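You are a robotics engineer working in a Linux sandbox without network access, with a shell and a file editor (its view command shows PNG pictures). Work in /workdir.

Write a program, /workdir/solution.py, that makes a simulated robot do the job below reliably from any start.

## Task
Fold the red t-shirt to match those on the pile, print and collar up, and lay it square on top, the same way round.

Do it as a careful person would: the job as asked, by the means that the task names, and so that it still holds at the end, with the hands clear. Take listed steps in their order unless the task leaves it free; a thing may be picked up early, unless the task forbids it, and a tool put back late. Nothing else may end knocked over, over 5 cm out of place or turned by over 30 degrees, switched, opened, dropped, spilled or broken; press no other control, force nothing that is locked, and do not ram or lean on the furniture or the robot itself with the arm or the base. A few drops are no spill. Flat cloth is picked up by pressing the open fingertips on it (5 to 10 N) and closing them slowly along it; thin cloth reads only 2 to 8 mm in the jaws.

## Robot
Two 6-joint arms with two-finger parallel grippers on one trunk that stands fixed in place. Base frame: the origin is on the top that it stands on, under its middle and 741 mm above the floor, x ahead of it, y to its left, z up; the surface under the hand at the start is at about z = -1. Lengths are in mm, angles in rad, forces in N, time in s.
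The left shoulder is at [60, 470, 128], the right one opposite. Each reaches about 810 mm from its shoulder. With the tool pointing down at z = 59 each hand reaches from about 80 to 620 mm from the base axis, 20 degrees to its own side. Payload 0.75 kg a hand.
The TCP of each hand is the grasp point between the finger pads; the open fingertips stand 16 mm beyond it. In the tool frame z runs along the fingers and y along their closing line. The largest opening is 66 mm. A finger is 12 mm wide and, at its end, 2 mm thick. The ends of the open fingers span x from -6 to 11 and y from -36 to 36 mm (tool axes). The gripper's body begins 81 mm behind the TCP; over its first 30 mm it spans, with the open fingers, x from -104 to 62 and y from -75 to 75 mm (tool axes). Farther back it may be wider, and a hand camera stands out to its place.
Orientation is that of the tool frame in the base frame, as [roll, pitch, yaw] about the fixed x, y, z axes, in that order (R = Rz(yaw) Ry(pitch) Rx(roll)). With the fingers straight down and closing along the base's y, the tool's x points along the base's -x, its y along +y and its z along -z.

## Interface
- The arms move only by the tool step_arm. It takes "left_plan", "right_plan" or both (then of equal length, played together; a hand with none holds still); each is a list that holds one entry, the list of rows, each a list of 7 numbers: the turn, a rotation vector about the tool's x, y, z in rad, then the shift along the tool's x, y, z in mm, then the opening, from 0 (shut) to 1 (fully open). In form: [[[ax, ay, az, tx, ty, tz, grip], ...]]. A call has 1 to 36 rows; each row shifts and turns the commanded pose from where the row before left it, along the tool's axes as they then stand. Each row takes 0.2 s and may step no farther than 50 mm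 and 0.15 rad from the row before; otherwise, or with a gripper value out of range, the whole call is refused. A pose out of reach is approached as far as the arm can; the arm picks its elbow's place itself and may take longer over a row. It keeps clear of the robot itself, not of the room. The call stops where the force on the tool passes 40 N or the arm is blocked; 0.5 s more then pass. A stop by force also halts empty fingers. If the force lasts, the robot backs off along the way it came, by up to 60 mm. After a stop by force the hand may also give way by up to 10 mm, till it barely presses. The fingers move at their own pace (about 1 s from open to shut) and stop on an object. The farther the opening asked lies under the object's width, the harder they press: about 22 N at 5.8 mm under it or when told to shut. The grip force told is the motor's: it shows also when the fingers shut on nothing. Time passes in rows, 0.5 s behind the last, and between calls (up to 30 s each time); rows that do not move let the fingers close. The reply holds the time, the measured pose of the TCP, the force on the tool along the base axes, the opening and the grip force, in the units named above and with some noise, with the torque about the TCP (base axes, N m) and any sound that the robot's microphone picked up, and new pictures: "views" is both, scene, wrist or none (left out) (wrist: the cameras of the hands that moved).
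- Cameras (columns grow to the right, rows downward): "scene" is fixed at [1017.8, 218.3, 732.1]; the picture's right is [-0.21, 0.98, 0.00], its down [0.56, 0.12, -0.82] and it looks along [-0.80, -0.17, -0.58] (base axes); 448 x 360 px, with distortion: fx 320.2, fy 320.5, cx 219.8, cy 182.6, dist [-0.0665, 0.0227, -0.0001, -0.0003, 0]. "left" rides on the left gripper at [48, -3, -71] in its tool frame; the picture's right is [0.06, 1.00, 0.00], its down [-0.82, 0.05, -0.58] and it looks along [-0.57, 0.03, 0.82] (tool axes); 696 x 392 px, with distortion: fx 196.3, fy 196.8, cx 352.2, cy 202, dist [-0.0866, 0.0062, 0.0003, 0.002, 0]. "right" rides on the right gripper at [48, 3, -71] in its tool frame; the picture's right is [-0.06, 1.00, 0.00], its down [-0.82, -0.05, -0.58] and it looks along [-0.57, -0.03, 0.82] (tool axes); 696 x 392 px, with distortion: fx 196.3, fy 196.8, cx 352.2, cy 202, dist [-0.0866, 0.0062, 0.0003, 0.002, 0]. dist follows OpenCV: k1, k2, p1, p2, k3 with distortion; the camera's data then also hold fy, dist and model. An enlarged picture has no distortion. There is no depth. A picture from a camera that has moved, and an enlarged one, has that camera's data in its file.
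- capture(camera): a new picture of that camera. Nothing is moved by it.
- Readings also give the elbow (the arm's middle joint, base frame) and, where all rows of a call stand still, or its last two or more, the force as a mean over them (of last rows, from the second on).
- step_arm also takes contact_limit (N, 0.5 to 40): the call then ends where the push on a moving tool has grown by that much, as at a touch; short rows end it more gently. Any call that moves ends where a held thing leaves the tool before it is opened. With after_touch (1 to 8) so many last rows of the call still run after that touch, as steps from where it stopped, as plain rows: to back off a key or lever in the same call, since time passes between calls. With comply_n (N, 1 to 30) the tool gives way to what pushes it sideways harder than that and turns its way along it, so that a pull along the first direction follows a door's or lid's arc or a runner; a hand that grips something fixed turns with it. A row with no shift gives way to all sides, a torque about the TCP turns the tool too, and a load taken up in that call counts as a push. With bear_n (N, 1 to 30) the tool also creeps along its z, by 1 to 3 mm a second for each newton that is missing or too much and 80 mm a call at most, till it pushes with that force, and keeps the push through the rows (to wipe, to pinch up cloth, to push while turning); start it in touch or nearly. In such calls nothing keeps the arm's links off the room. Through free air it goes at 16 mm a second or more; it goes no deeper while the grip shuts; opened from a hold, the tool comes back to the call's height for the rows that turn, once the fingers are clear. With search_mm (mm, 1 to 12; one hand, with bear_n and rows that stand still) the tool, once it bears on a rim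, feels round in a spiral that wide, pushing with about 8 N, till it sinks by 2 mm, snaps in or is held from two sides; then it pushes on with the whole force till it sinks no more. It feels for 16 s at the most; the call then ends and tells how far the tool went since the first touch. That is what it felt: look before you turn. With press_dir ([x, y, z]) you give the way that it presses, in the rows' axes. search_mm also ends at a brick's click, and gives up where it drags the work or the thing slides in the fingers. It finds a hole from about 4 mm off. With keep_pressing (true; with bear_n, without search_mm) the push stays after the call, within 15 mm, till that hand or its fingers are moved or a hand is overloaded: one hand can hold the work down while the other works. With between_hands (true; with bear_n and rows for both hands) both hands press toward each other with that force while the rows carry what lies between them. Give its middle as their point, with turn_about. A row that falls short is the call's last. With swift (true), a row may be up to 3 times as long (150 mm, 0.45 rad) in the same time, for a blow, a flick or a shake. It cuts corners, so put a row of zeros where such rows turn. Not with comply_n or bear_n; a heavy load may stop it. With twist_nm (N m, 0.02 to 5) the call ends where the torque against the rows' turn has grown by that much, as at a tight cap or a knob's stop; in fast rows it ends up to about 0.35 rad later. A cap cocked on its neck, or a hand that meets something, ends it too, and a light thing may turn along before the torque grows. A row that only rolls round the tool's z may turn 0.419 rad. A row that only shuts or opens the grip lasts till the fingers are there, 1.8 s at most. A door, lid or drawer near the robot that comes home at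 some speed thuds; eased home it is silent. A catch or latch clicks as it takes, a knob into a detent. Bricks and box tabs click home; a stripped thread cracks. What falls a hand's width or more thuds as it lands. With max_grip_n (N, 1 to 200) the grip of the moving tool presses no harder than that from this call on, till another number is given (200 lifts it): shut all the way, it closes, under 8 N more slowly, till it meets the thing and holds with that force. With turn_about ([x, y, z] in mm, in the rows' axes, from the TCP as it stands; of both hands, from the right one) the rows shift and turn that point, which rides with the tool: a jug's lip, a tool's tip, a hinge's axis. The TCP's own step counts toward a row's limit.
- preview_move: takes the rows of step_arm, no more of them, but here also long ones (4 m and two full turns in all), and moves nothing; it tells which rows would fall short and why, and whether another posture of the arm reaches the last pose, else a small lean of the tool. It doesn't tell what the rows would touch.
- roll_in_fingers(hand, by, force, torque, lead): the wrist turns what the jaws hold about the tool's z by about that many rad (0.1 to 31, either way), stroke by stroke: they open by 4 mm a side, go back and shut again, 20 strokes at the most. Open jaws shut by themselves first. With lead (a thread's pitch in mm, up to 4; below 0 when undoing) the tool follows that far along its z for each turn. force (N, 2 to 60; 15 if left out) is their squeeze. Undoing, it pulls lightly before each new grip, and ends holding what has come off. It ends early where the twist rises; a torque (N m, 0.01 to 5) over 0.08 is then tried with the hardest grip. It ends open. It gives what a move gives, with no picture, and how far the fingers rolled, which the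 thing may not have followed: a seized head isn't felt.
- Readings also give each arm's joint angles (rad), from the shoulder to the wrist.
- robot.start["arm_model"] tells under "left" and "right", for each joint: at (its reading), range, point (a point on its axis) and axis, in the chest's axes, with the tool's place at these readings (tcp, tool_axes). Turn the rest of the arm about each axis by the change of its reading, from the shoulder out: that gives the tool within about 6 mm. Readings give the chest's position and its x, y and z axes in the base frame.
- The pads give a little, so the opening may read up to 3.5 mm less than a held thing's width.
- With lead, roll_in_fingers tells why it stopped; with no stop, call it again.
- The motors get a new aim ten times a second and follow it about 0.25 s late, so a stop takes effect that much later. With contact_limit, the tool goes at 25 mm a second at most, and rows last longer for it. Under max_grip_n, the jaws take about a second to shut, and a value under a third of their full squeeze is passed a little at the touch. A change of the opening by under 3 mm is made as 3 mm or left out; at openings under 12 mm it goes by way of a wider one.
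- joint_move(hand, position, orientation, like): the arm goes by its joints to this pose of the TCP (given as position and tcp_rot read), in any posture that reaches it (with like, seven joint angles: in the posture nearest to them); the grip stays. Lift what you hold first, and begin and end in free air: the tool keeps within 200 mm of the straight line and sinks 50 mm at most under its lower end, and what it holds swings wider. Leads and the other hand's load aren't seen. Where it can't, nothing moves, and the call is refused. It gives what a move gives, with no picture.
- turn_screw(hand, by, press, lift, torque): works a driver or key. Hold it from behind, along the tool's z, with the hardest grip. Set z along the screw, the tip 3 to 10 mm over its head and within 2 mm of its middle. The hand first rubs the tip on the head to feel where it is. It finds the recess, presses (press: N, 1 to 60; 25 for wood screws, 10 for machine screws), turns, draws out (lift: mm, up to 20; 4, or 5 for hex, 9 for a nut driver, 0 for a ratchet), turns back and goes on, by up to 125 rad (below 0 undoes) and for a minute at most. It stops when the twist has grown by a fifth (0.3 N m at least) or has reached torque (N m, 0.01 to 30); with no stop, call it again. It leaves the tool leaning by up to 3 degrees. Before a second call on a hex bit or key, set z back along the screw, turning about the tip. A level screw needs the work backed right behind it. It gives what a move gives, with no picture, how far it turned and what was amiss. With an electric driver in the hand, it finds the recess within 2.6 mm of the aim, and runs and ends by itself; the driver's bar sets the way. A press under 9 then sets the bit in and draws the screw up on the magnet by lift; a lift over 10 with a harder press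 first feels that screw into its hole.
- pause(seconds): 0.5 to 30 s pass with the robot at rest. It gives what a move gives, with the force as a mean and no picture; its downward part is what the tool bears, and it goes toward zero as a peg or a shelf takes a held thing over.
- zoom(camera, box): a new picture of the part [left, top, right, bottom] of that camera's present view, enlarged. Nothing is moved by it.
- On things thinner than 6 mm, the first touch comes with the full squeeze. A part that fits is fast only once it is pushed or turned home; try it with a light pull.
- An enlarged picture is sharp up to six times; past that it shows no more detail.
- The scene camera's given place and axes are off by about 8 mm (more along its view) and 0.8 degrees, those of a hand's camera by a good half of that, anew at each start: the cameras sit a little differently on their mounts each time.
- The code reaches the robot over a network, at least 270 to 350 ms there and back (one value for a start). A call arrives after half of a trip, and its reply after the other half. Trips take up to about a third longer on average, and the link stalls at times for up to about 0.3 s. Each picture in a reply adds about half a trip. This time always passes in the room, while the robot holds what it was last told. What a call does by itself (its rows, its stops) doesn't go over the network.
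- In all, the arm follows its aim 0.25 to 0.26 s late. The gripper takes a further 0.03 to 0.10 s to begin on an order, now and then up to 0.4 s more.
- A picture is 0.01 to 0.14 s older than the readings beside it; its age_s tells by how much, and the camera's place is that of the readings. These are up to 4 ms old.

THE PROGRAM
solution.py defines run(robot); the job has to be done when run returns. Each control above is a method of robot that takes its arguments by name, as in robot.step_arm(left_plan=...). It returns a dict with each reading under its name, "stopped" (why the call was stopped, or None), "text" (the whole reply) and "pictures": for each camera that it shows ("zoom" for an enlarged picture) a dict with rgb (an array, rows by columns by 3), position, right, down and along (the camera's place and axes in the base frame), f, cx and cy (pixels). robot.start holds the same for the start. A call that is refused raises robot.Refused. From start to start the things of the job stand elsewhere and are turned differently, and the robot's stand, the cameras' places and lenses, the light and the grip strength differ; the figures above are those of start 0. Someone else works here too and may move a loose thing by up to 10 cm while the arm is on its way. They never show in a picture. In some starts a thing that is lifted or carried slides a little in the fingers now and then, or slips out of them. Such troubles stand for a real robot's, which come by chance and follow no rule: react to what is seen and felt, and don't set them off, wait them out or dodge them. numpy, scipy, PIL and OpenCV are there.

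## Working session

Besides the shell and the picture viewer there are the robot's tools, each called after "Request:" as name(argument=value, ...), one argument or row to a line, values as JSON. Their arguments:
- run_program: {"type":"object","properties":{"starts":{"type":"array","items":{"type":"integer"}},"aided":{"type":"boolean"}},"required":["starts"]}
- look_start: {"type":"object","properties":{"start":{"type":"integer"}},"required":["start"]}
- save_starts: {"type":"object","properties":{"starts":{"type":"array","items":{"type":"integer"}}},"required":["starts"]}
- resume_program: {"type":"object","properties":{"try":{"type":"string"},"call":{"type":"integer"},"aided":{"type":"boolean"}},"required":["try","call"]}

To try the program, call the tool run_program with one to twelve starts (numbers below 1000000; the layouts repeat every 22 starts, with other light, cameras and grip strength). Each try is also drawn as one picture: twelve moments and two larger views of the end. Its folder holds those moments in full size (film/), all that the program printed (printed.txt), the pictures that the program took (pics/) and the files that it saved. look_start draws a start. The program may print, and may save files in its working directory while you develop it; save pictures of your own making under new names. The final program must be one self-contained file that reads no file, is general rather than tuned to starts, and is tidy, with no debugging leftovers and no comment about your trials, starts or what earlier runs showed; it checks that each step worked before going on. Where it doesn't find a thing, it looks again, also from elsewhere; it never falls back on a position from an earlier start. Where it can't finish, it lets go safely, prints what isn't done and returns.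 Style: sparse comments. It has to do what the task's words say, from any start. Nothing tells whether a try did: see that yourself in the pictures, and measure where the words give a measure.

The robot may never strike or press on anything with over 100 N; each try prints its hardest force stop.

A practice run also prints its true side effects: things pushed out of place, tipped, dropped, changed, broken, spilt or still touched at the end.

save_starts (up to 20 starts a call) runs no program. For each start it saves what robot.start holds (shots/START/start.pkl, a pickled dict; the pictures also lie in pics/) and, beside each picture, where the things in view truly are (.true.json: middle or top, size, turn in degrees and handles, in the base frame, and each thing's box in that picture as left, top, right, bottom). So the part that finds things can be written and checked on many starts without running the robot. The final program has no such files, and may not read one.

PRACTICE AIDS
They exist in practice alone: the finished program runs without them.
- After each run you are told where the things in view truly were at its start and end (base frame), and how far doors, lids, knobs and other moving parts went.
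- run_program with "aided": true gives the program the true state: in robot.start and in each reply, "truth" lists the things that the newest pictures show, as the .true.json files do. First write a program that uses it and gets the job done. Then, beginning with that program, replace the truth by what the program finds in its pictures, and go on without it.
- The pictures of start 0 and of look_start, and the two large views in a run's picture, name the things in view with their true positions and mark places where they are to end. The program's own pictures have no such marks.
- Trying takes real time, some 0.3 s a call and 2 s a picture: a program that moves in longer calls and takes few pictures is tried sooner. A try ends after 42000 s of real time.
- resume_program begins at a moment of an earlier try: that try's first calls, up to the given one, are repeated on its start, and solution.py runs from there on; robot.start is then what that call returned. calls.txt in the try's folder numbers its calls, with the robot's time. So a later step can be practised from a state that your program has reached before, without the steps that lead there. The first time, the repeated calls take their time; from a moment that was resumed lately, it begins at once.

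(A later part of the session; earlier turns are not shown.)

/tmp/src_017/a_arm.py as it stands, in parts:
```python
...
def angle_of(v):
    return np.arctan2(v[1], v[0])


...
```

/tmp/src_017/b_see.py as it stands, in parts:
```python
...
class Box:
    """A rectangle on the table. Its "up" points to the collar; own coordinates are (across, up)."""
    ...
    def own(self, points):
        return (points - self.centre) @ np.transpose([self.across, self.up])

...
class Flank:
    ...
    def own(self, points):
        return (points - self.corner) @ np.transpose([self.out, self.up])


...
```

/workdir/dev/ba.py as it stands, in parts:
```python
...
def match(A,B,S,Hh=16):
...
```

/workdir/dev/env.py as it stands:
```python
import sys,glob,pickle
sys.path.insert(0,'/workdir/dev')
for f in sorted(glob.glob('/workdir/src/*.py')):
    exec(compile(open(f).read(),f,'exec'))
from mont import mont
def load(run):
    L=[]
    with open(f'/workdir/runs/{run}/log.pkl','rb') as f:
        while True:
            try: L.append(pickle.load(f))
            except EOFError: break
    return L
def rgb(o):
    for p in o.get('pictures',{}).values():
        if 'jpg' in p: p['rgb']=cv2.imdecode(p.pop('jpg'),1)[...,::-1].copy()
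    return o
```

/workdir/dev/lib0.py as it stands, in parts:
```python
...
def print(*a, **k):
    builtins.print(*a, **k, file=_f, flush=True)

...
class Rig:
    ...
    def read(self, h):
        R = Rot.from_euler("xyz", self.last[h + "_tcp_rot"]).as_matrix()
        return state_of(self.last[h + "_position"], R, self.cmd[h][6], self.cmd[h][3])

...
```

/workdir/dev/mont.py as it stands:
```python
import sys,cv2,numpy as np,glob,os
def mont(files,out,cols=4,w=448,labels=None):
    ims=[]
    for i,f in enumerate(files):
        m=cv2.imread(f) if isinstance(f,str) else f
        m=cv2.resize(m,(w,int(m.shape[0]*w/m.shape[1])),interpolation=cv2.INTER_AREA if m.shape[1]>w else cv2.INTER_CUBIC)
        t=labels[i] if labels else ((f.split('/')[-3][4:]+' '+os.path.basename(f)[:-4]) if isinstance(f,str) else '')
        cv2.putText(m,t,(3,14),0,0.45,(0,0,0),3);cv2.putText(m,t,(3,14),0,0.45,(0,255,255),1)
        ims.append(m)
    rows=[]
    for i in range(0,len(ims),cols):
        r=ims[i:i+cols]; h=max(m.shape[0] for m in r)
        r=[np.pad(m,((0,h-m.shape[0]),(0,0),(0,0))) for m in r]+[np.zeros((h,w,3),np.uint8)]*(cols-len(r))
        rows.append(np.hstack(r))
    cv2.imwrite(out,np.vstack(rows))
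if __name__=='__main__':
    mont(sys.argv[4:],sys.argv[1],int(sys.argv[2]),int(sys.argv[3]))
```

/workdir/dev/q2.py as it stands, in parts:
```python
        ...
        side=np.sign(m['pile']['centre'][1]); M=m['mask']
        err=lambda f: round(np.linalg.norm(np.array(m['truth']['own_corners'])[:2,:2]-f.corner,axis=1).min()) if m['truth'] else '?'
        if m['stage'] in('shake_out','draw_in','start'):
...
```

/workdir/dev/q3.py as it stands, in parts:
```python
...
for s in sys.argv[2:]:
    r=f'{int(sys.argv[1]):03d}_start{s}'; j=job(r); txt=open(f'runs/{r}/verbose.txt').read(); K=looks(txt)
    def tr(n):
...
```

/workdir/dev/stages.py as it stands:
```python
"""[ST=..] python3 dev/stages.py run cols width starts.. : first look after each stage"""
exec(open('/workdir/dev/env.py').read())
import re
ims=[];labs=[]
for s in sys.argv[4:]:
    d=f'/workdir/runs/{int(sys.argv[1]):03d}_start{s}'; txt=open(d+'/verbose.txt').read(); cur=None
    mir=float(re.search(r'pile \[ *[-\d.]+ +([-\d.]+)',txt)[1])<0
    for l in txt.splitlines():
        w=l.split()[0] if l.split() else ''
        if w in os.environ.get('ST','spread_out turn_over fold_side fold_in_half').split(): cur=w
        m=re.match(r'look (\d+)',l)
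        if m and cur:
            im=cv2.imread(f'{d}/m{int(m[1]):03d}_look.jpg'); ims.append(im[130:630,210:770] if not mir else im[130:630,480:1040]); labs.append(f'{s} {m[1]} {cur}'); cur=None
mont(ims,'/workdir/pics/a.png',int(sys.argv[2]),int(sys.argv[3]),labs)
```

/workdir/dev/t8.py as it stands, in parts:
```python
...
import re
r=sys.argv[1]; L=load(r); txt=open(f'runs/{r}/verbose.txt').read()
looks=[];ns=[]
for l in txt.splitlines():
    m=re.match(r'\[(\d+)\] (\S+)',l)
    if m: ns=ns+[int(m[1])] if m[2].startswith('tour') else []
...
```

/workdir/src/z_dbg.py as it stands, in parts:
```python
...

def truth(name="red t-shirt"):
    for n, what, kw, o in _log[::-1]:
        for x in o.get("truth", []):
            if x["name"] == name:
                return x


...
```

View /workdir/pics/a.png

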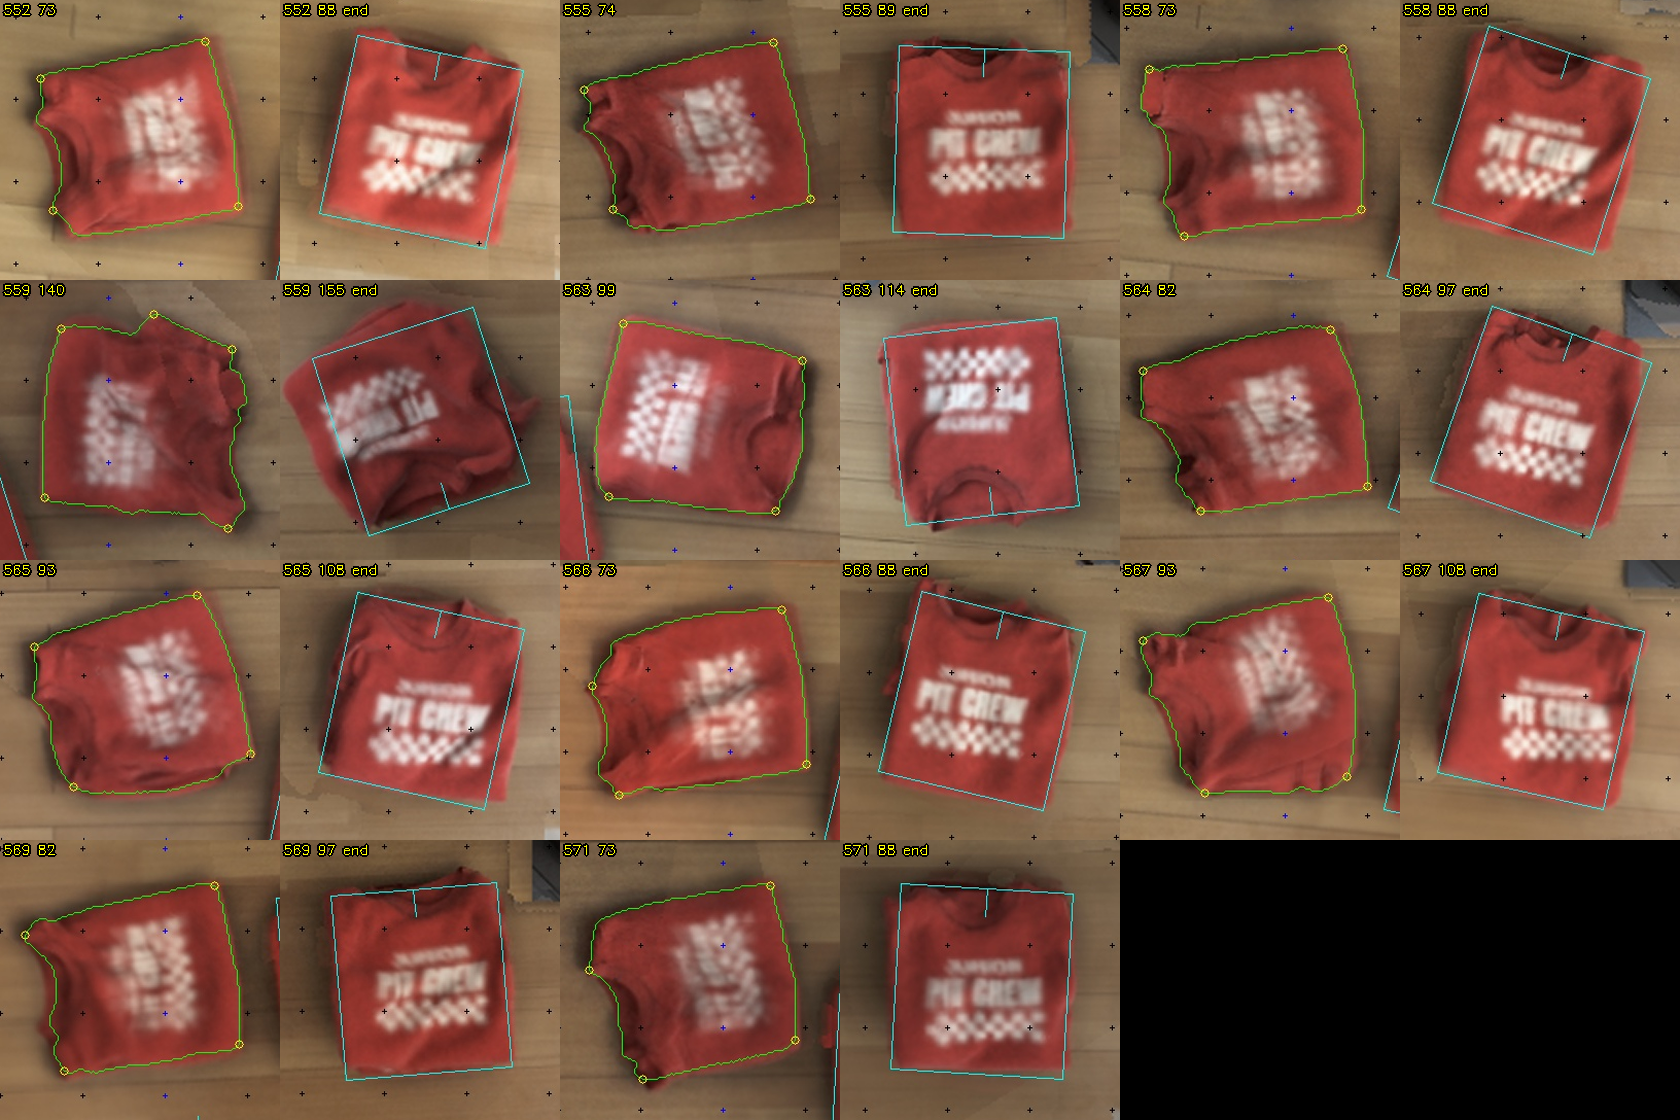

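```bash
cd /workdir && ls runs/017_start555/film; cat dev/pics.py; grep -v "^\[.*tour" runs/017_start555/verbose.txt | cut -c1-175 | tail -32
```

```text
00_0s.png
01_30s.png
02_69s.png
03_84s.png
04_114s.png
05_145s.png
06_176s.png
07_216s.png
08_270s.png
09_307s.png
10_321s.png
11_353s.png
"""python3 dev/pics.py cols width run_start:call:cam[,call:cam..] ..."""
exec(open('/workdir/dev/env.py').read())
ims=[];labs=[]
for a in sys.argv[3:]:
    r,rest=a.split(':',1); run,s=r.split('_')
    L={n:o for n,w,k,o in load(f'{int(run):03d}_start{s}') if o}
    for it in rest.split(','):
        n,c=it[:-1],it[-1]; n=int(n)
        if n<0: n=max(L)+1+n
        c={'s':'scene','l':'left','r':'right','z':'zoom'}[c]
        o=rgb(L[n])
        if c not in o['pictures']: continue
        im=o['pictures'][c]['rgb'][...,::-1].copy()
        if c=='scene': im=cv2.resize(im[40:292],(696,392),interpolation=cv2.INTER_CUBIC)
        if c=='zoom': im=cv2.resize(im,(696,392))
        ims.append(im); labs.append(f'{s} {n}{c[0]}')
mont(ims,'/workdir/pics/a.png',int(sys.argv[1]),int(sys.argv[2]),labs)
box 2 [ 285. -178.] 102.0 200 458 ink 0.0 far {'corner': [429.84, -387.7], 'angle': 1.73, 'width': 200.95, 'length': 465.74, 'whole': 0.0}
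tidy 2 [-0.44 -0.2   0.33  0.02  0.  ]
fold_in_half [ 285. -178.] 200 458 232.85895350246147 {'left': array([-80.67291101, 196.24606438]), 'right': array([ 83.88906217, 187.53033802])} 305 74
plan 0.48 0 [] {'left': [160.25, 20.28, -2.62, -2.93, 0.01, -0.06, 0.73], 'right': [322.96, 46.4, -2.62, 0.21, 0.11, -0.04, 0.73]}
[64] pinch<take t=253.9 real=1544 rows=36 | l [164  25 130] e[ 2  4 -4] F[-2  8 -1] w47.9 | r [ 300 -200  410] e[-3 -2 -2] F[-3 -2 -4] w66.1
[65] pinch<take t=258.4 real=1549 rows=18 | l [160  20 122] e[ 0  3 -5] F[-1  8 -2] w47.9 | r [323  46 122] e[ 3 -3 -2] F[ -4 -10  -3] w49.3
[66] close_on<pinch t=260.8 real=1555 rows=4 | l [160  20  13] e[1 0 1] F[ 0 -1  3] w47.9 | r [323  46  13] e[ 3 -3 -2] F[ -4 -13   0] w49.3
[67] close_on<pinch t=263.2 real=1586 rows=5 | l [159  20  -8] e[ 3 -2  4] F[-1  2  8] w47.6 | r [321  49  -8] e[ 7 -2 11] F[ 2  5 15] w47.6
[68] close_on<pinch t=266.4 real=1650 rows=2 | l [159  20  22] e[  3   6 -16] F[ 1 -1 -4] w3.5 | r [321  49  22] e[ 2 -2 -2] F[ -5 -10  -1] w3.8
[69] carry<fold_in_half t=269.6 real=1708 rows=11 | l [124 169 226] e[ 2 -5 -5] F[ 0 -5  2] w3.5 | r [293 202 218] e[ -1  -3 -10] F[ -3 -10  -2] w3.5
hem end 75.91573252998435 66.36383612495135 -28.999738505523204
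[70] carry<fold_in_half t=274.9 real=1811 rows=17 | l [ 168 -174   24] e[  5   6 -10] F[-2 11  0] w3.5 | r [ 335 -129   24] e[-1 -1 -5] F[ 5  5 -1] w3.5
[71] let_go<fold_in_half t=278.4 real=1870 rows=10 | l [ 175 -196  160] e[  1  -1 -32] F[ 2  0 -3] w29.7 | r [ 347 -184  164] e[ -3  -2 -10] F[-1  0 -3] w29.4
look 74 area 47868.75 pile [257. 243.] -182.0 208 226 36 [ -1. -58.]
box 3 [232. -63.] 283.0 203 240 ink 10493.75 far {'corner': [104.88, 30.02], 'angle': 4.94, 'width': 205.35, 'length': 242.92, 'whole': 0.0}
tidy 3 [-0.31 -0.05  0.48 -0.19  0.34]
stack [232.20095548 -62.74580092] 4.9419401116487585 203.1840284853182 239.64216062549468 -1.8365294102393737 {'left': np.float64(99.98914781348509), 'right': np.float64(-97.6
plan 0.68 0 [] {'left': [156.33, -120.37, -2.62, -1.34, 0.24, -0.15, 0.76], 'right': [323.47, -81.31, -2.62, 1.8, -0.19, -0.05, 0.76]}
[75] pinch<take t=299.5 real=1892 rows=29 | l [ 156 -120  122] e[ 4  2 -8] F[ 0 14 -2] w49.7 | r [323 -81 122] e[ 2 -4  0] F[-6 -6 -3] w49.3
[76] close_on<pinch t=301.9 real=1901 rows=4 | l [ 156 -120   16] e[ 3  1 -2] F[ 0 -1  3] w49.7 | r [323 -81  16] e[ 3 -1  6] F[1 1 2] w49.3
[77] close_on<pinch t=303.9 real=1939 rows=5 | l [ 154 -121   -4] e[6 1 5] F[-1  1 16] w48.6 | r [321 -81  -7] e[ 5 -1 11] F[ 0 -1 14] w49.3
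[78] close_on<pinch t=306.9 real=2020 rows=11 | l [ 169 -118   23] e[  2   3 -15] F[-1  6  0] w5.9 | r [307 -84  20] e[ -1  -6 -11] F[ 1  0 -2] w6.6
held {'left': array([77.12508844,  0.26360121]), 'right': array([-82.71384598,   1.08929114])}
[79] carry<stack t=312.8 real=2183 rows=24 | l [392 315 227] e[-5 -2 -1] F[-6  1 -5] w5.9 | r [386 156 227] e[-3  1 -2] F[-2 -1  0] w6.3
[80] carry<stack t=316.2 real=2266 rows=9 | l [241 321  96] e[ 2 -2  0] F[ 4 -4  0] w5.9 | r [234 161  96] e[ 1  0 -5] F[-5 -9 -1] w6.3
[81] carry<stack t=319.1 real=2354 rows=7 | l [219 322  55] e[ 2 -2  3] F[ 3 -4  0] w5.9 | r [212 162  55] e[ 2 -1 -3] F[ -3 -10  -1] w6.3
[82] carry<stack t=320.8 real=2406 rows=1 | l [217 324  55] e[ 1 -3  3] F[ 4 -5  0] w5.9 | r [210 163  58] e[ 4 -2 -3] F[ -3 -10  -1] w6.3
[83] let_go<stack t=324.0 real=2482 rows=9 | l [219 360 195] e[-3  1 -5] F[ 0  0 -4] w29.7 | r [207 120 197] e[ 1 -2 -4] F[ -3 -11  -4] w29.4
look 89 area 0.0 pile [257. 243.] -182.0 208 226 36 [ -1. -58.]
TOP [ 2. -6.] 209 204 3.0 70.0 [ 6. 45.] [ 1.  5. -4. -6.]
[90] attempt t=351.1 real=2511 rows=16 | l [260 480 290] e[-3 -1  0] F[-4  0 -4] w65.8 | r [ 260 -480  290] e[-1  1  4] F[2 0 2] w65.8
[91] dbg_end<<module> t=352.2 real=2513 rows=1 | l [260 480 290] e[-3 -1  0] F[-3 -1 -4] w65.8 | r [ 260 -480  290] e[-1  0  3] F[3 0 2] w65.8
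```

```bash
cd /workdir && python3 dev/pics.py 3 560 17_555:70l,70r,73r,80l,82l,82r,85l,87l,89l 17_563:112r,114r,110r
```

```text
(no output)
```

View /workdir/pics/a.png

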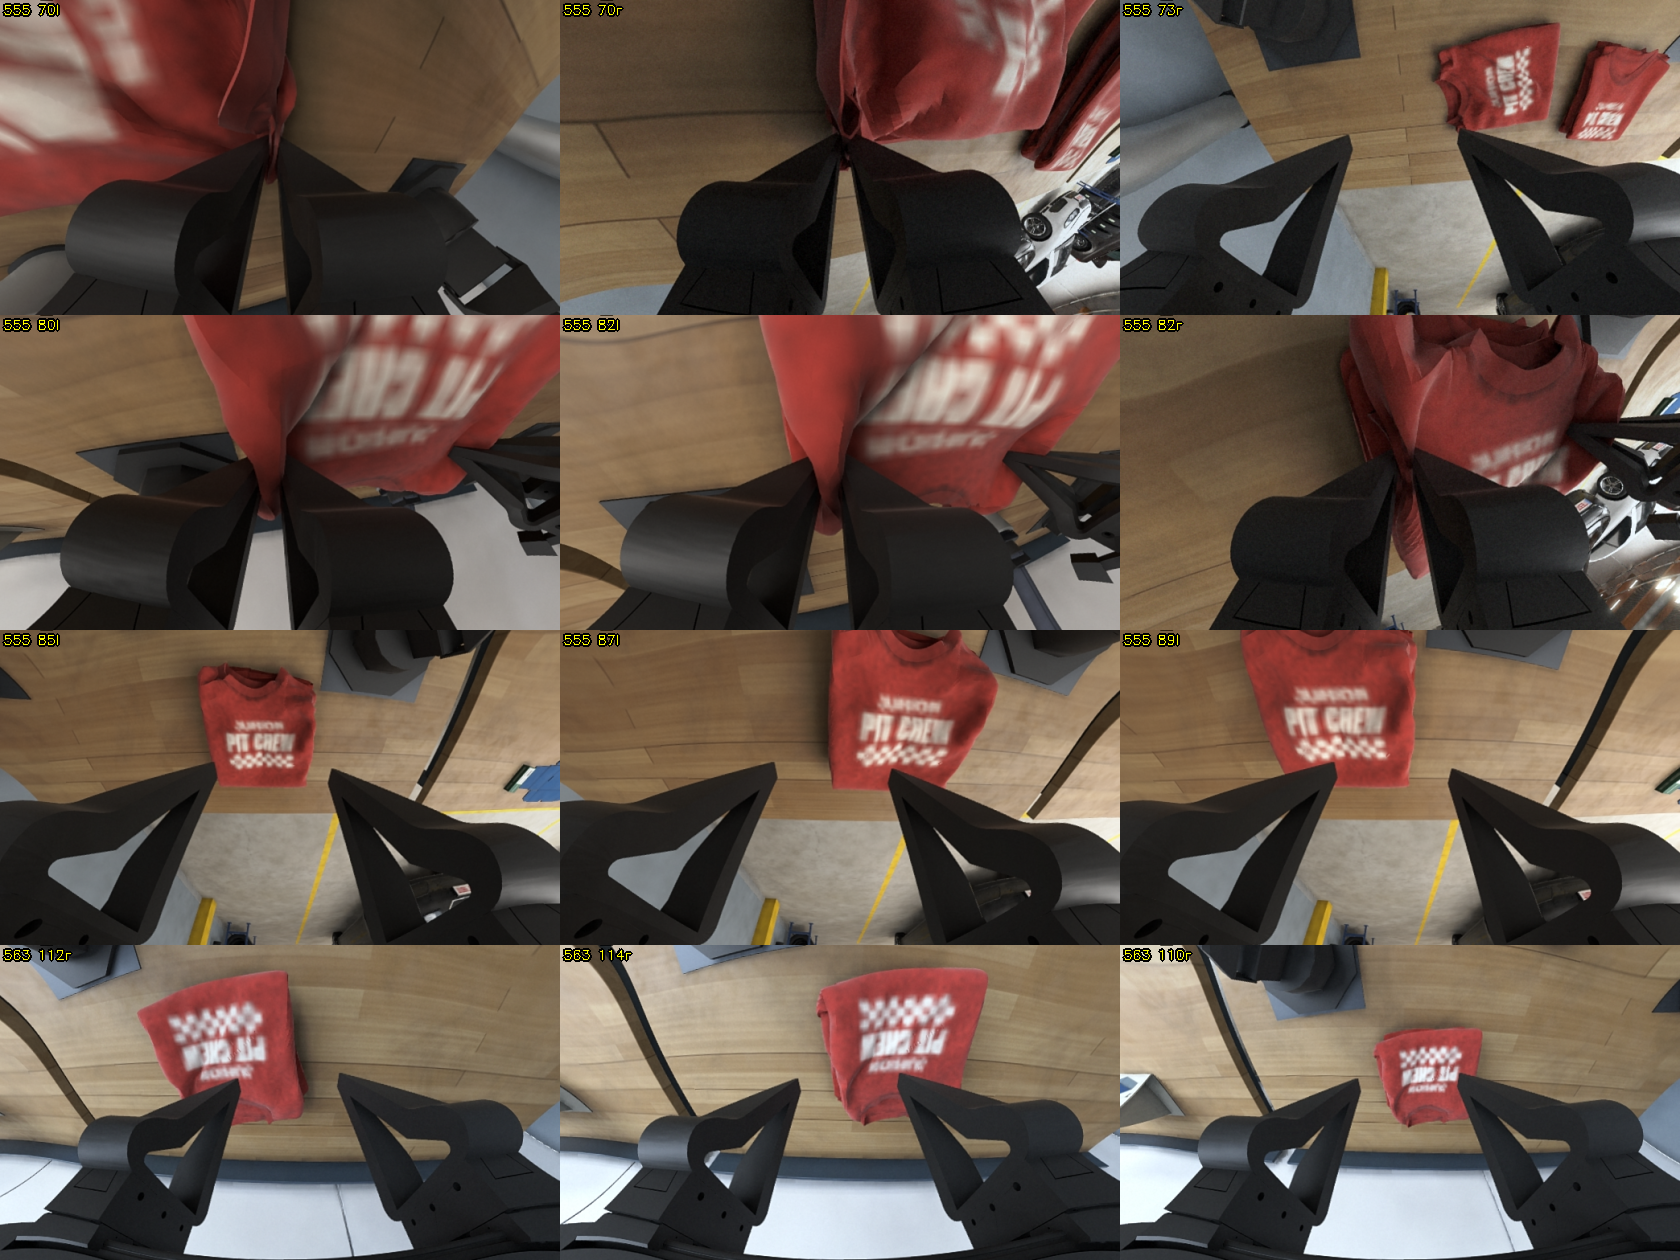

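```bash
cd /workdir && cat > dev/q4.py <<'EOF'
"""neck and hem against the hands' line in the half fold and the stack"""
exec(open('/workdir/dev/env.py').read())
import re
I=lambda a:str(np.round(a).astype(int).tolist()).replace(' ','')
for s in sys.argv[2:]:
    r=f'{int(sys.argv[1]):03d}_start{s}'; L={n:o for n,w,k,o in load(r) if o}; txt=open(f'runs/{r}/verbose.txt').read(); out=[]; F=None
    for l in txt.splitlines():
        m=re.match(r'\[(\d+)\] (\S+)',l)
        if l.startswith(('fold_in_half','stack')): out.append('\n   '+l[:5])
        if not m: continue
        t=[t for t in L[int(m[1])].get('truth',[]) if t['name']=='red t-shirt']
        if m[2] in('carry<fold_in_half','carry<stack'):
            P=np.array([list(map(float,x.split())) for x in re.findall(r'\| [lr] \[([^\]]+)\]',l)])+[list(map(float,x.split())) for x in re.findall(r' e\[([^\]]+)\]',l)]
            F=Box(P.mean(0)[:2],angle_of(P[0]-P[1])+np.pi/2); z=P.mean(0)[2]
        elif F is None or not m[2].startswith('tour'): continue
        if not t: continue
        t=t[0]; N=np.array(t['neck']); H=np.array(t['own_corners'])[:2].mean(0); u=np.sort(F.own(np.array(t['corners'])[:,:2])[:,1])
        out.append(f"z{z:.0f} n{I([F.own(N[:2])[1],N[2]])} h{F.own(H[:2])[1]:.0f}"+(f" {I(u)} top{t['top_z']:.0f}" if m[2][0]=='t' else '')+' |')
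        if m[2][0]=='t': F=None
    print(s,*out)
print({k:v for k,v in t.items()} if isinstance(t,dict) else t)
EOF
python3 dev/q4.py 17 552 555 558 563 566 569 571 | cut -c1-700
```

```text
552 
   fold_ z214 n[4,222] h291 | z22 n[5,38] h1 | z22 n[25,-4] h1 [-200,-182,17,28] top38 | 
   stack z200 n[76,150] h48 | z90 n[84,74] h60 | z49 n[74,38] h55 | z56 n[72,38] h54 | z56 n[73,38] h54 [-134,-133,80,83] top78 |
555 
   fold_ z214 n[6,222] h295 | z16 n[-5,37] h-20 | z16 n[32,1] h-21 [-209,-205,21,38] top44 | 
   stack z226 n[51,170] h20 | z94 n[65,73] h30 | z55 n[55,41] h23 | z56 n[54,41] h23 | z56 n[58,41] h23 [-161,-149,46,75] top86 |
558 
   fold_ z214 n[-7,223] h282 | z18 n[-9,33] h-12 | z18 n[35,-4] h-13 [-201,-201,30,32] top32 | 
   stack z233 n[65,191] h27 | z90 n[71,82] h31 | z52 n[51,37] h24 | z52 n[51,37] h24 | z52 n[52,37] h25 [-166,-149,61,78] top76 |
563 
   fold_ z220 n[-11,224] h281 | z20 n[-9,32] h-17 | z20 n[42,7] h-17 [-200,-193,26,33] top46 | 
   stack z226 n[-80,193] h-26 | z98 n[-85,101] h-31 | z58 n[-78,41] h-25 | z58 n[-78,41] h-26 | z58 n[-81,41] h-25 [-75,-66,148,161] top85 |
566 
   fold_ z216 n[-13,218] h287 | z18 n[-8,43] h-13 | z18 n[46,-1] h-13 [-206,-181,31,38] top34 | 
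   stack z226 n[64,177] h21 | z92 n[66,76] h29 | z52 n[63,41] h25 | z54 n[60,41] h22 | z54 n[65,43] h24 [-168,-145,66,77] top73 |
569 
   fold_ z219 n[14,220] h296 | z21 n[2,31] h-15 | z21 n[23,-4] h-17 [-205,-198,26,32] top38 | 
   stack z213 n[70,155] h34 | z96 n[82,77] h47 | z52 n[76,38] h41 | z58 n[77,38] h41 | z58 n[78,38] h42 [-143,-133,80,93] top80 |
571 
   fold_ z216 n[14,217] h282 | z18 n[22,24] h6 | z18 n[25,2] h7 [-191,-188,6,28] top42 | 
   stack z206 n[62,156] h45 | z92 n[74,84] h60 | z54 n[70,41] h51 | z54 n[71,41] h50 | z54 n[74,41] h51 [-140,-136,62,67] top83 |
[{'name': 'red t-shirt', 'centre': [336.0, 344.0, 55.0], 'corners': [[460.0, 291.0, 59.0], [398.0, 483.0, 55.0], [206.0, 407.0, 58.0], [278.0, 206.0, 58.0]], 'top_z': 82.0, 'own_corners': [[259.0, 276.0, 49.0], [249.0, 350.0, 54.0], [331.0, 333.0, 52.0], [347.0, 299.0, 50.0]], 'lies_open': 0.27, 'neck': [234.0, 302.0, 41.0]}]
```

```bash
cd /workdir && grep -h "^hem end" runs/017_*/verbose.txt | awk '{printf "%d %d %d | ",$3,$4,$5}'; echo; for s in 552 555 558 559 560 563 564 565 566 567 569 571; do echo $s $(grep -h "^tidy\|REGRIP" runs/017_start$s/verbose.txt | sed 's/np.float64//g;s/tidy//' | tr -s ' '); done; ST="shake_out draw_in spread_out turn_over fold_side" python3 dev/stages.py 17 5 336 559 560
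```

```text
96 87 -6 | 75 66 -28 | 86 85 -21 | 101 97 -16 | 94 97 7 | 84 79 -21 | 103 99 -19 | 84 78 -10 | 101 97 -7 | 95 84 -1 | 100 98 -4 | 
552 1 [-0.38 -0.29 0. ] 2 [-0.4 -0.51 0.23 -0.05 0. ] 3 [-0.16 -0.8 0.5 0.02 -0.09]
555 1 [-0.13 -0.28 0. ] 2 [-0.44 -0.2 0.33 0.02 0. ] 3 [-0.31 -0.05 0.48 -0.19 0.34]
558 1 [ 0.16 -0.01 0. ] 2 [-0.37 -0.22 0.39 0.02 0. ] 3 [-0.36 0.04 0.62 0.06 -0.32]
559 REGRIP {'left': (1.0), 'right': (0.0)} 1 [-0.51 0.04 0. ] 2 [-0.33 -0.21 0.48 -0.04 0. ] 3 [ 0.33 -0.11 0.67 0.19 0.91]
560 REGRIP {'left': (-1.0), 'right': (0.0)}
563 1 [-0.08 0.27 0. ] 2 [-0.38 -0.09 0.25 -0.03 0. ] 3 [ 0.06 -0.1 0.23 -0.12 -0.01]
564 1 [0.22 0.06 0. ] 2 [-0.37 -0.12 0.17 -0.03 0. ] 3 [-0.27 -0.1 0.67 -0.07 -0.32]
565 1 [-1.14 -0.1 0. ] 1 [0.5 0.34 0. ] 2 [-0.57 -0.04 0.3 -0.09 0. ] 3 [-0.1 -0.23 0.31 -0.29 0.29]
566 1 [0.27 0.14 0. ] 2 [-0.55 -0.12 0.28 -0.07 0. ] 3 [-0.21 0.24 0.35 -0.29 -0.31]
567 1 [ 2.04 -0.41 0. ] 1 [ 0.23 -0.27 0. ] 2 [-0.35 -0.53 0.37 0.05 0. ] 3 [ 0.32 -0.31 0.47 -0.15 0.98]
569 1 [ 0.02 -0.13 0. ] 2 [-0.53 -0.45 0.26 0.02 0. ] 3 [-0.24 -0.21 0.34 -0.19 0.28]
571 1 [-0.31 -0.44 0. ] 2 [-0.29 -0.46 0.31 -0.04 0. ] 3 [-0.06 -0.56 0.71 0.13 0.29]
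```

View /workdir/pics/a.png

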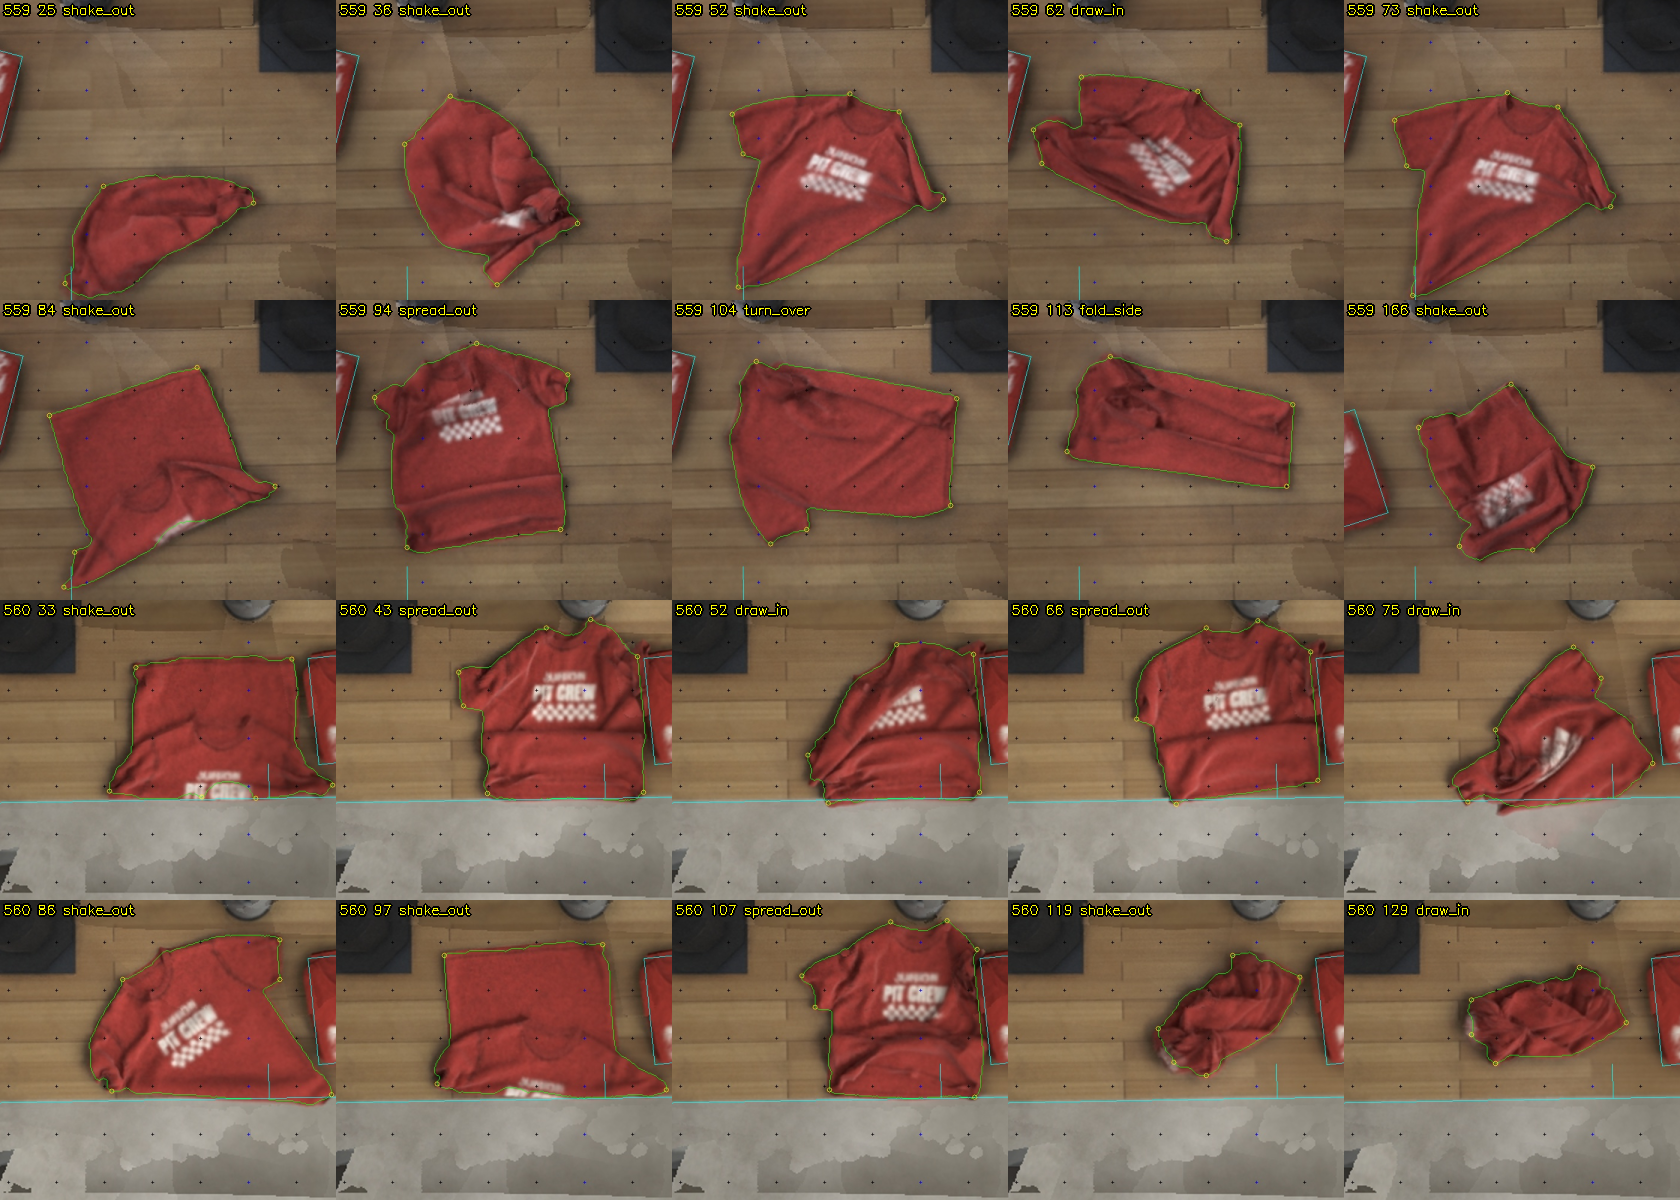

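```bash
cd /workdir && grep -v "^\[" runs/017_start560/verbose.txt | cut -c1-220 | sed -n '5,26p'; echo; grep -v "^\[.*tour" runs/017_start559/verbose.txt | cut -c1-175 | sed -n '9,23p'; grep -n "carry<shake\|shake_out<" runs/017_start559/verbose.txt | cut -c1-220 | sed -n '4,9p'; echo; grep -v "^\[.*tour" runs/017_start569/verbose.txt | cut -c1-260 | tail -22
```

```text
look 11 area 28125.0 pile [162. 227.] -170.0 204 220 36 [ -1. -58.]
felt {'left': np.float64(-0.4), 'right': np.float64(0.6)}
shove {'left': array([ 43.40256769, 233.18003739,   7.55624295,  -2.96162343,   0.34434722,   0.06264975,   1.        ])} 57 32 [221. 232.] -181.0
look 22 area 29800.0 pile [234. 237.] -174.0 205 223 36 [ -1. -58.]
pairs [(33, [172.0, -35.0], [285.0, -225.0]), (2, [85.0, -92.0], [285.0, -225.0]), (-13, [172.0, -35.0], [158.0, -240.0])]
shake_out [ 97.5 -67.5] -0.0 90 190
plan 0.83 19 ["stop 10 ['left hit'] {'left': [387.5, 150.0, 9.6, -1.6, 0.0, 0.0], 'right': [387.5, -285.0, 9.6, 1.6, 0.0, 0.0]}"] {'left': [174.77, -51.85, -2.44, -0.65, 0.24, -0.18, 0.72], 'right': [270.22, -216.6, -2.4
look 33 area 102818.75 pile [234. 237.] -174.0 205 222 36 [ -1. -57.]
spread_out [ 90.  -37.5] -0.0 330 147 279
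plan 0.16 0 [] {'left': [144.11, 72.41, -2.44, -1.57, 0.06, -0.0, 0.62], 'right': [152.82, -205.02, -2.44, -1.57, 0.06, -0.0, 0.62]}
look 43 area 115256.25 pile [234. 237.] -174.0 205 222 36 [ -1. -57.]
box 0 [253. -49.] 182.0 337 348 ink 10543.75 far {'corner': [428.75, 122.19], 'angle': 3.13, 'width': 330.29, 'length': 374.76, 'whole': 0.0}
turn_over -49 [ 210. -405.] 102.0 248 55 443 429
no plan (1456, [('right', [400.0, 80.0], 26), ('left', [117.0, 73.0], 56)]) 
   [ 0.2 -0.1] stop 1 ['left hit'] {'left': [79.0, 15.0, 115.6, 1.3, 0.0, -0.0], 'right': [436.2, 21.0, 115.6, 1.6, 0.1, 0.3]} 
   [-0.1 -0.4] stop 1 ['left hit'] {'left': [79.6, 17.2, 115.6, 1.0, 0.0, -0.0], 'right': [436.2, 18.8, 115.6, 1.3, 0.2, 0.3]} 
   [-0.4 -0.4] stop 1 ['left hit'] {'left': [79.6, 17.2, 115.6, 1.0, 0.0, -0.0], 'right': [436.1, 16.3, 115.6, 1.0, 0.2, 0.3]} 
   [-0.1 -3.5] stop 1 ['left hit'] {'left': [91.8, 62.2, 53.6, -2.1, -0.0, -0.2], 'right': [425.6, 56.0, 53.6, 1.3, 0.1, 0.4]}
turn_over -49 [ 210. -405.] 102.0 248 20 443 429
no plan (1456, [('right', [400.0, 80.0], 26), ('left', [117.0, 73.0], 56)]) 
   [ 0.2 -0.1] stop 1 ['left hit'] {'left': [79.0, 15.0, 115.6, 1.3, 0.0, -0.0], 'right': [436.2, 21.0, 115.6, 1.6, 0.1, 0.3]} 
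   [-0.1 -0.4] stop 1 ['left hit'] {'left': [79.6, 17.2, 115.6, 1.0, 0.0, -0.0], 'right': [436.2, 18.8, 115.6, 1.3, 0.2, 0.3]} 

felt {'left': np.float64(0.4), 'right': np.float64(-2.6)}
[14] feel_table<survey t=56.7 real=110 rows=3 | l [442 320 123] e[ -3   1 -12] F[ 0  0 -3] w40.0 | r [ 460 -379  123] e[ -1   0 -15] F[ 0  0 -4] w40.0
pairs [(37, [25.0, 250.0], [108.0, 48.0]), (6, [25.0, 250.0], [222.0, 115.0]), (-42, [25.0, 250.0], [48.0, 98.0])]
shake_out [232.5  45. ] 25.0 2 190
plan 0.48 0 [] {'left': [38.81, 240.09, -2.67, -0.62, 0.24, -0.17, 0.72], 'right': [111.18, 64.1, -2.67, 1.35, 0.04, 0.2, 0.72]}
[15] pinch<take t=62.2 real=117 rows=13 | l [ 39 240 122] e[ 5  5 -5] F[ 1  3 -2] w46.0 | r [111  64 122] e[-1 -4 -6] F[ 0 -8 -2] w46.0
[16] close_on<pinch t=64.5 real=128 rows=4 | l [ 39 240  11] e[ 2 -1  2] F[ 0 -1  2] w46.0 | r [111  64  11] e[ 4 -1 -1] F[0 1 2] w46.0
[17] close_on<pinch t=66.8 real=178 rows=5 | l [ 37 241  -3] e[ 5 -3  4] F[-1 10 26] w44.9 | r [108  65  -8] e[ 7  4 10] F[ 0 -2 15] w45.8
[18] close_on<pinch t=69.6 real=264 rows=2 | l [ 37 241  27] e[ 8  4 -5] F[ 1  0 -5] w4.4 | r [108  65  22] e[  1  -6 -19] F[-1  1 -3] w4.3
[19] carry<shake_out t=72.8 real=348 rows=12 | l [320 300 348] e[-3  0  1] F[-4  1 -5] w4.3 | r [320 120 287] e[  1   5 -25] F[ 0  0 -3] w4.2
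[20] shake_out<wrapped t=79.0 real=491 rows=24 | l [320 396 419] e[-3 -7 -1] F[-3 -6 -9] w4.2 | r [320  24 215] e[-6 11 -9] F[ 6 13  6] w4.2
[21] carry<shake_out t=86.4 real=648 rows=32 | l [403 365   9] e[ 4 -3  3] F[ 3 -1  2] w4.1 | r [587 -30   9] e[-1  5 -1] F[2 4 2] w4.0
[22] let_go<shake_out t=89.3 real=702 rows=8 | l [403 365 146] e[-1  0 -7] F[ 0  0 -3] w30.1 | r [572 -42 148] e[  2  -2 -26] F[ 2  0 -3] w30.0
look 25 area 59900.0 pile [ 213. -263.] -15.0 206 227 36 [ -1. -58.]
pairs [(3, [400.0, 35.0], [602.0, -45.0]), (-140, [435.0, 348.0], [602.0, -45.0]), (-275, [435.0, 348.0], [400.0, 35.0])]
44:[30] carry<shake_out t=119.1 real=981 rows=18 | l [320 304 351] e[-3 -3  0] F[-4  0 -6] w3.5 | r [320 116 284] e[ -1   7 -21] F[ 5 14  6] w3.8
45:[31] shake_out<wrapped t=123.5 real=1078 rows=24 stopped in row 16 (left hand): the force on the tool changed by as much as was asked; the commanded pose now l | l [320 396 419] e[-11 -83 -40] F[ 0 -7 -1] w3.4 | r [32
46:[32] carry<shake_out t=131.5 real=1213 rows=35 | l [466 285   9] e[ 2 13 -2] F[-3 -2  3] w3.5 | r [569  64   9] e[-19  12  -2] F[-10  -4   2] w3.0
69:[46] carry<shake_out t=179.4 real=1636 rows=21 | l [320 373 406] e[-3  6  0] F[-4  0 -7] w4.6 | r [320  47 228] e[ -2   1 -19] F[ 8 13  5] w3.7
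70:[47] shake_out<wrapped t=181.9 real=1671 rows=6 | l [320 396 419] e[ 0  4 -4] F[ 2 -1 -2] w4.6 | r [320  24 215] e[  0   1 -16] F[ 8 10  4] w3.7
71:[48] carry<shake_out t=189.6 real=1785 rows=34 | l [418 365   9] e[-2  3  2] F[3 0 1] w4.6 | r [602 -30   9] e[-3 -6 -6] F[-10  -7   1] w3.6

[89] carry<stack t=349.5 real=2643 rows=7 stops so far: 1, the hardest at 46 N | l [221 321  53] e[1 0 3] F[ 5 -4  0] w5.2 | r [235 162  53] e[-3 -3 -6] F[-2 -6 -1] w7.3
[90] carry<stack t=351.0 real=2684 rows=1 stops so far: 1, the hardest at 46 N | l [220 322  53] e[1 0 3] F[ 5 -4 -1] w5.2 | r [237 164  59] e[-4 -2  0] F[ -4 -13  -2] w7.3
[91] let_go<stack t=354.6 real=2750 rows=10 stops so far: 1, the hardest at 46 N | l [217 357 192] e[-2  3 -2] F[ 0 -1 -3] w29.4 | r [238 120 198] e[ -1  -3 -18] F[ 0  1 -3] w29.4
look 97 area 0.0 pile [263. 244.] -175.0 202 224 34 [ -1. -59.]
TOP [0. 4.] 212 205 -1.0 64.0 [15. 47.] [  5.   5. -12.   4.]
shove {'left': array([227.32892409, 347.72950246,   7.29659188,   1.65422317,   0.01666602,  -0.1993044 ,   1.        ])} 59 28 [274. 185.] -164.0
[98] shove<wrapped t=381.5 real=2779 rows=16 stops so far: 1, the hardest at 46 N | l [223 403  87] e[0 2 3] F[ 4 -1  2] w66.0 | r [ 260 -480  290] e[0 0 0] F[2 0 3] w64.2
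[99] shove<wrapped t=383.7 real=2781 rows=16 left hand out of reach, approached as far as the arm can: row 3 (row 3: the arm would meet the robot's body; s stops so far: 1, the hardest at 46 N | l [210 308  87] e[ 12  90 -39] F[0 0 2] w66.0
SETBACK a move ended early: out of reach
look 102 area 0.0 pile [259. 242.] -176.0 212 204 64 [ 16. -15.]
shove {'left': array([224.36981608, 351.2667825 ,   7.29659188,   1.63676988,   0.00659257,  -0.09978245,   1.        ])} 61 32 [269. 183.] -165.0
[103] shove<wrapped t=400.2 real=2799 rows=16 stops so far: 1, the hardest at 46 N | l [221 406  87] e[ 1 -1  2] F[0 0 2] w66.0 | r [ 260 -480  290] e[ 0 -2  2] F[3 0 2] w64.2
[104] shove<wrapped t=402.4 real=2801 rows=16 left hand out of reach, approached as far as the arm can: row 3 (row 3: the arm would meet the robot's body; s stops so far: 1, the hardest at 46 N | l [205 312  87] e[ 16  89 -39] F[1 1 3] w66.0
SETBACK a move ended early: out of reach
look 107 area 0.0 pile [259. 244.] -176.0 214 206 64 [ 15. -14.]
shove {'left': array([225.04552165, 353.33830125,   7.29659188,   1.63676988,   0.00659257,  -0.09978245,   1.        ])} 61 31 [269. 185.] -165.0
[108] shove<wrapped t=418.5 real=2819 rows=16 stops so far: 1, the hardest at 46 N | l [221 408  87] e[ 0 -2  2] F[-1  0  3] w66.0 | r [ 260 -480  290] e[ 1 -2  1] F[2 1 3] w64.2
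[109] shove<wrapped t=420.9 real=2821 rows=16 left hand out of reach, approached as far as the arm can: row 3 (row 3: the arm would meet the robot's body; s stops so far: 1, the hardest at 46 N | l [206 314  87] e[ 17  89 -41] F[0 2 2] w66.0
SETBACK a move ended early: out of reach
look 112 area 0.0 pile [259. 243.] -176.0 214 205 64 [ 15. -14.]
[113] attempt t=436.5 real=2837 rows=16 stops so far: 1, the hardest at 46 N | l [260 480 290] e[ 2 -3 -2] F[ 1 -1  2] w66.0 | r [ 260 -480  290] e[ 0 -2  1] F[2 0 3] w64.2
[114] dbg_end<<module> t=437.5 real=2839 rows=1 stops so far: 1, the hardest at 46 N | l [260 480 290] e[ 2 -2 -2] F[3 0 2] w66.0 | r [ 260 -480  290] e[ 0 -3  1] F[1 0 3] w64.2
```

```bash
cd /workdir && python3 - <<'EOF'
exec(open('/workdir/dev/env.py').read())
L={n:(k,o) for n,w,k,o in load('017_start569') if o}
print([l for l in L[99][1]['text'].split('\n') if 'reach' in l])
EOF
grep -h "robot's body\|out of reach" runs/0*/verbose.txt | grep "^\[" | cut -c1-230 | grep -v "shove<wr" | tail -8; grep -m1 "stopped" runs/017_start569/verbose.txt | cut -c1-300; grep "^shove\|^look" runs/017_start569/verbose.txt | cut -c1-200 | sed -n '1,3p;7,9p'; echo; grep "^shove\|^look\|SETB" runs/017_start563/verbose.txt | cut -c1-200 | tail -10;  ST="spread_out turn_over fold_side" python3 dev/stages.py 17 5 336 565 567
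```

```text
["left hand out of reach, approached as far as the arm can: row 3 (row 3: the arm would meet the robot's body; short by 16.0 mm and 0.0 rad)"]
[34] off t=83.2 real=723 rows=15  left hand out of reach, approached as far as the arm can: row 1 (row 1: the arm can't take that pose from this posture; short by 0.0 mm and 0.07 rad)
[30] let_go<handle t=131.6 real=1777 rows=5 left hand out of reach, approached as far as the arm can: row 1 (row 1: the arm can't take that pose from this | l [396  31 132] e[  -6  -28 -125] F[ 1 -2  4] w29.5 | r [ 356 -305  132] 
[43] pinch<handle t=176.6 real=1790 rows=4 right hand out of reach, approached as far as the arm can: row 4 (row 4: the arm would meet the robot's body;  | l [202  -9  10] e[ 2 -2  4] F[ 0 -1  2] w43.9 | r [ 196 -368   10] e[-1 -1
[48] pinch<handle t=198.0 real=1820 rows=4 right hand out of reach, approached as far as the arm can: row 4 (row 4: the arm would meet the robot's body;  | l [201  -9  10] e[ 0 -1 -1] F[ 0 -1  2] w42.7 | r [ 196 -369   10] e[ 0 -1
[44] carry<pinch t=178.0 real=1643 rows=8 right hand out of reach, approached as far as the arm can: row 5 (row 5: the arm would meet the robot's body;  stops so far: 1, the hardest at 63 N | l [160   3  17] e[ -4  -1 -22] F[-1 -1
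[16] shove<experiment t=67.2 real=106 rows=24 right hand out of reach, approached as far as the arm can: row 4 (row 4: the arm would meet the robot's body;  | r [ 299 -314   84] e[ -71 -107  -45] F[0 0 3] w65.7
[79] shove<shove_until t=332.4 real=2617 rows=24 right hand out of reach, approached as far as the arm can: row 10 (row 10: the arm would meet the robot's body | r [ 249 -325   89] e[-121   29  -79] F[-1  4  0] w66.0
[13] feel_table<survey t=53.6 real=105 rows=23 stopped in row 21 (left hand): the force on the tool changed by as much as was asked; the commanded pose now l | l [350 470 -15] e[ 4 -1 15] F[0 1 3] w38.5 | r [ 409 -444  -15] e[ 3  1 10] F[ 0 -1 -1] w38.5
look 11 area 27737.5 pile [284. 204.] -153.0 203 223 34 [  1. -60.]
shove {'left': array([292.68981905,  89.21860768,   7.29659188,  -1.10482277,  -0.15725247,   0.3126846 ,   1.        ])} 118 56 [271. 262.] -165.0
look 22 area 28700.0 pile [256. 267.] -167.0 204 226 34 [ -3. -59.]
look 63 area 86062.5 pile [256. 265.] -168.0 201 224 34 [  1. -59.]
look 74 area 46150.0 pile [256. 265.] -167.0 204 225 34 [ -2. -59.]
shove {'left': array([283.70872148, 382.14588273,   7.29659188,   1.8018633 ,   0.08015569,  -0.34069791,   1.        ])} 43 0 [260. 236.] -178.0

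look 114 area 0.0 pile [ 338. -221.] 7.0 211 230 34 [ -1. -56.]
shove {'right': array([ 458.54172783, -215.6644854 ,    7.52535847,    0.11791021,   -0.29791699,   -0.03529116,    1.        ])} 197 33 [ 161. -215.] -28.0
look 122 area 0.0 pile [ 160. -204.] -28.0 216 233 66 [  2. -42.]
shove {'right': array([ 251.11640525, -124.78022789,    7.52535847,    1.08870654,   -0.2318159 ,   -0.44301398,    1.        ])} 43 24 [ 141. -227.] -33.0
look 130 area 14137.5 pile [ 131. -227.] -39.0 220 232 66 [ -0. -41.]
shove {'right': array([  -3.94184203, -200.95717855,    7.52535847,    2.45478311,    0.38663647,   -0.31703666,    1.        ])} 32 9 [ 160. -237.] -34.0
SETBACK the shirt has been moved
look 134 area 13706.25 pile [ 132. -225.] -39.0 218 234 66 [  1. -41.]
shove {'right': array([  13.70564319, -177.02628218,    7.52535847,    2.45478311,    0.38663647,   -0.31703666,    1.        ])} 33 11 [ 160. -237.] -39.0
look 143 area 13612.5 pile [ 148. -237.] -40.0 218 232 66 [ -0. -41.]
```

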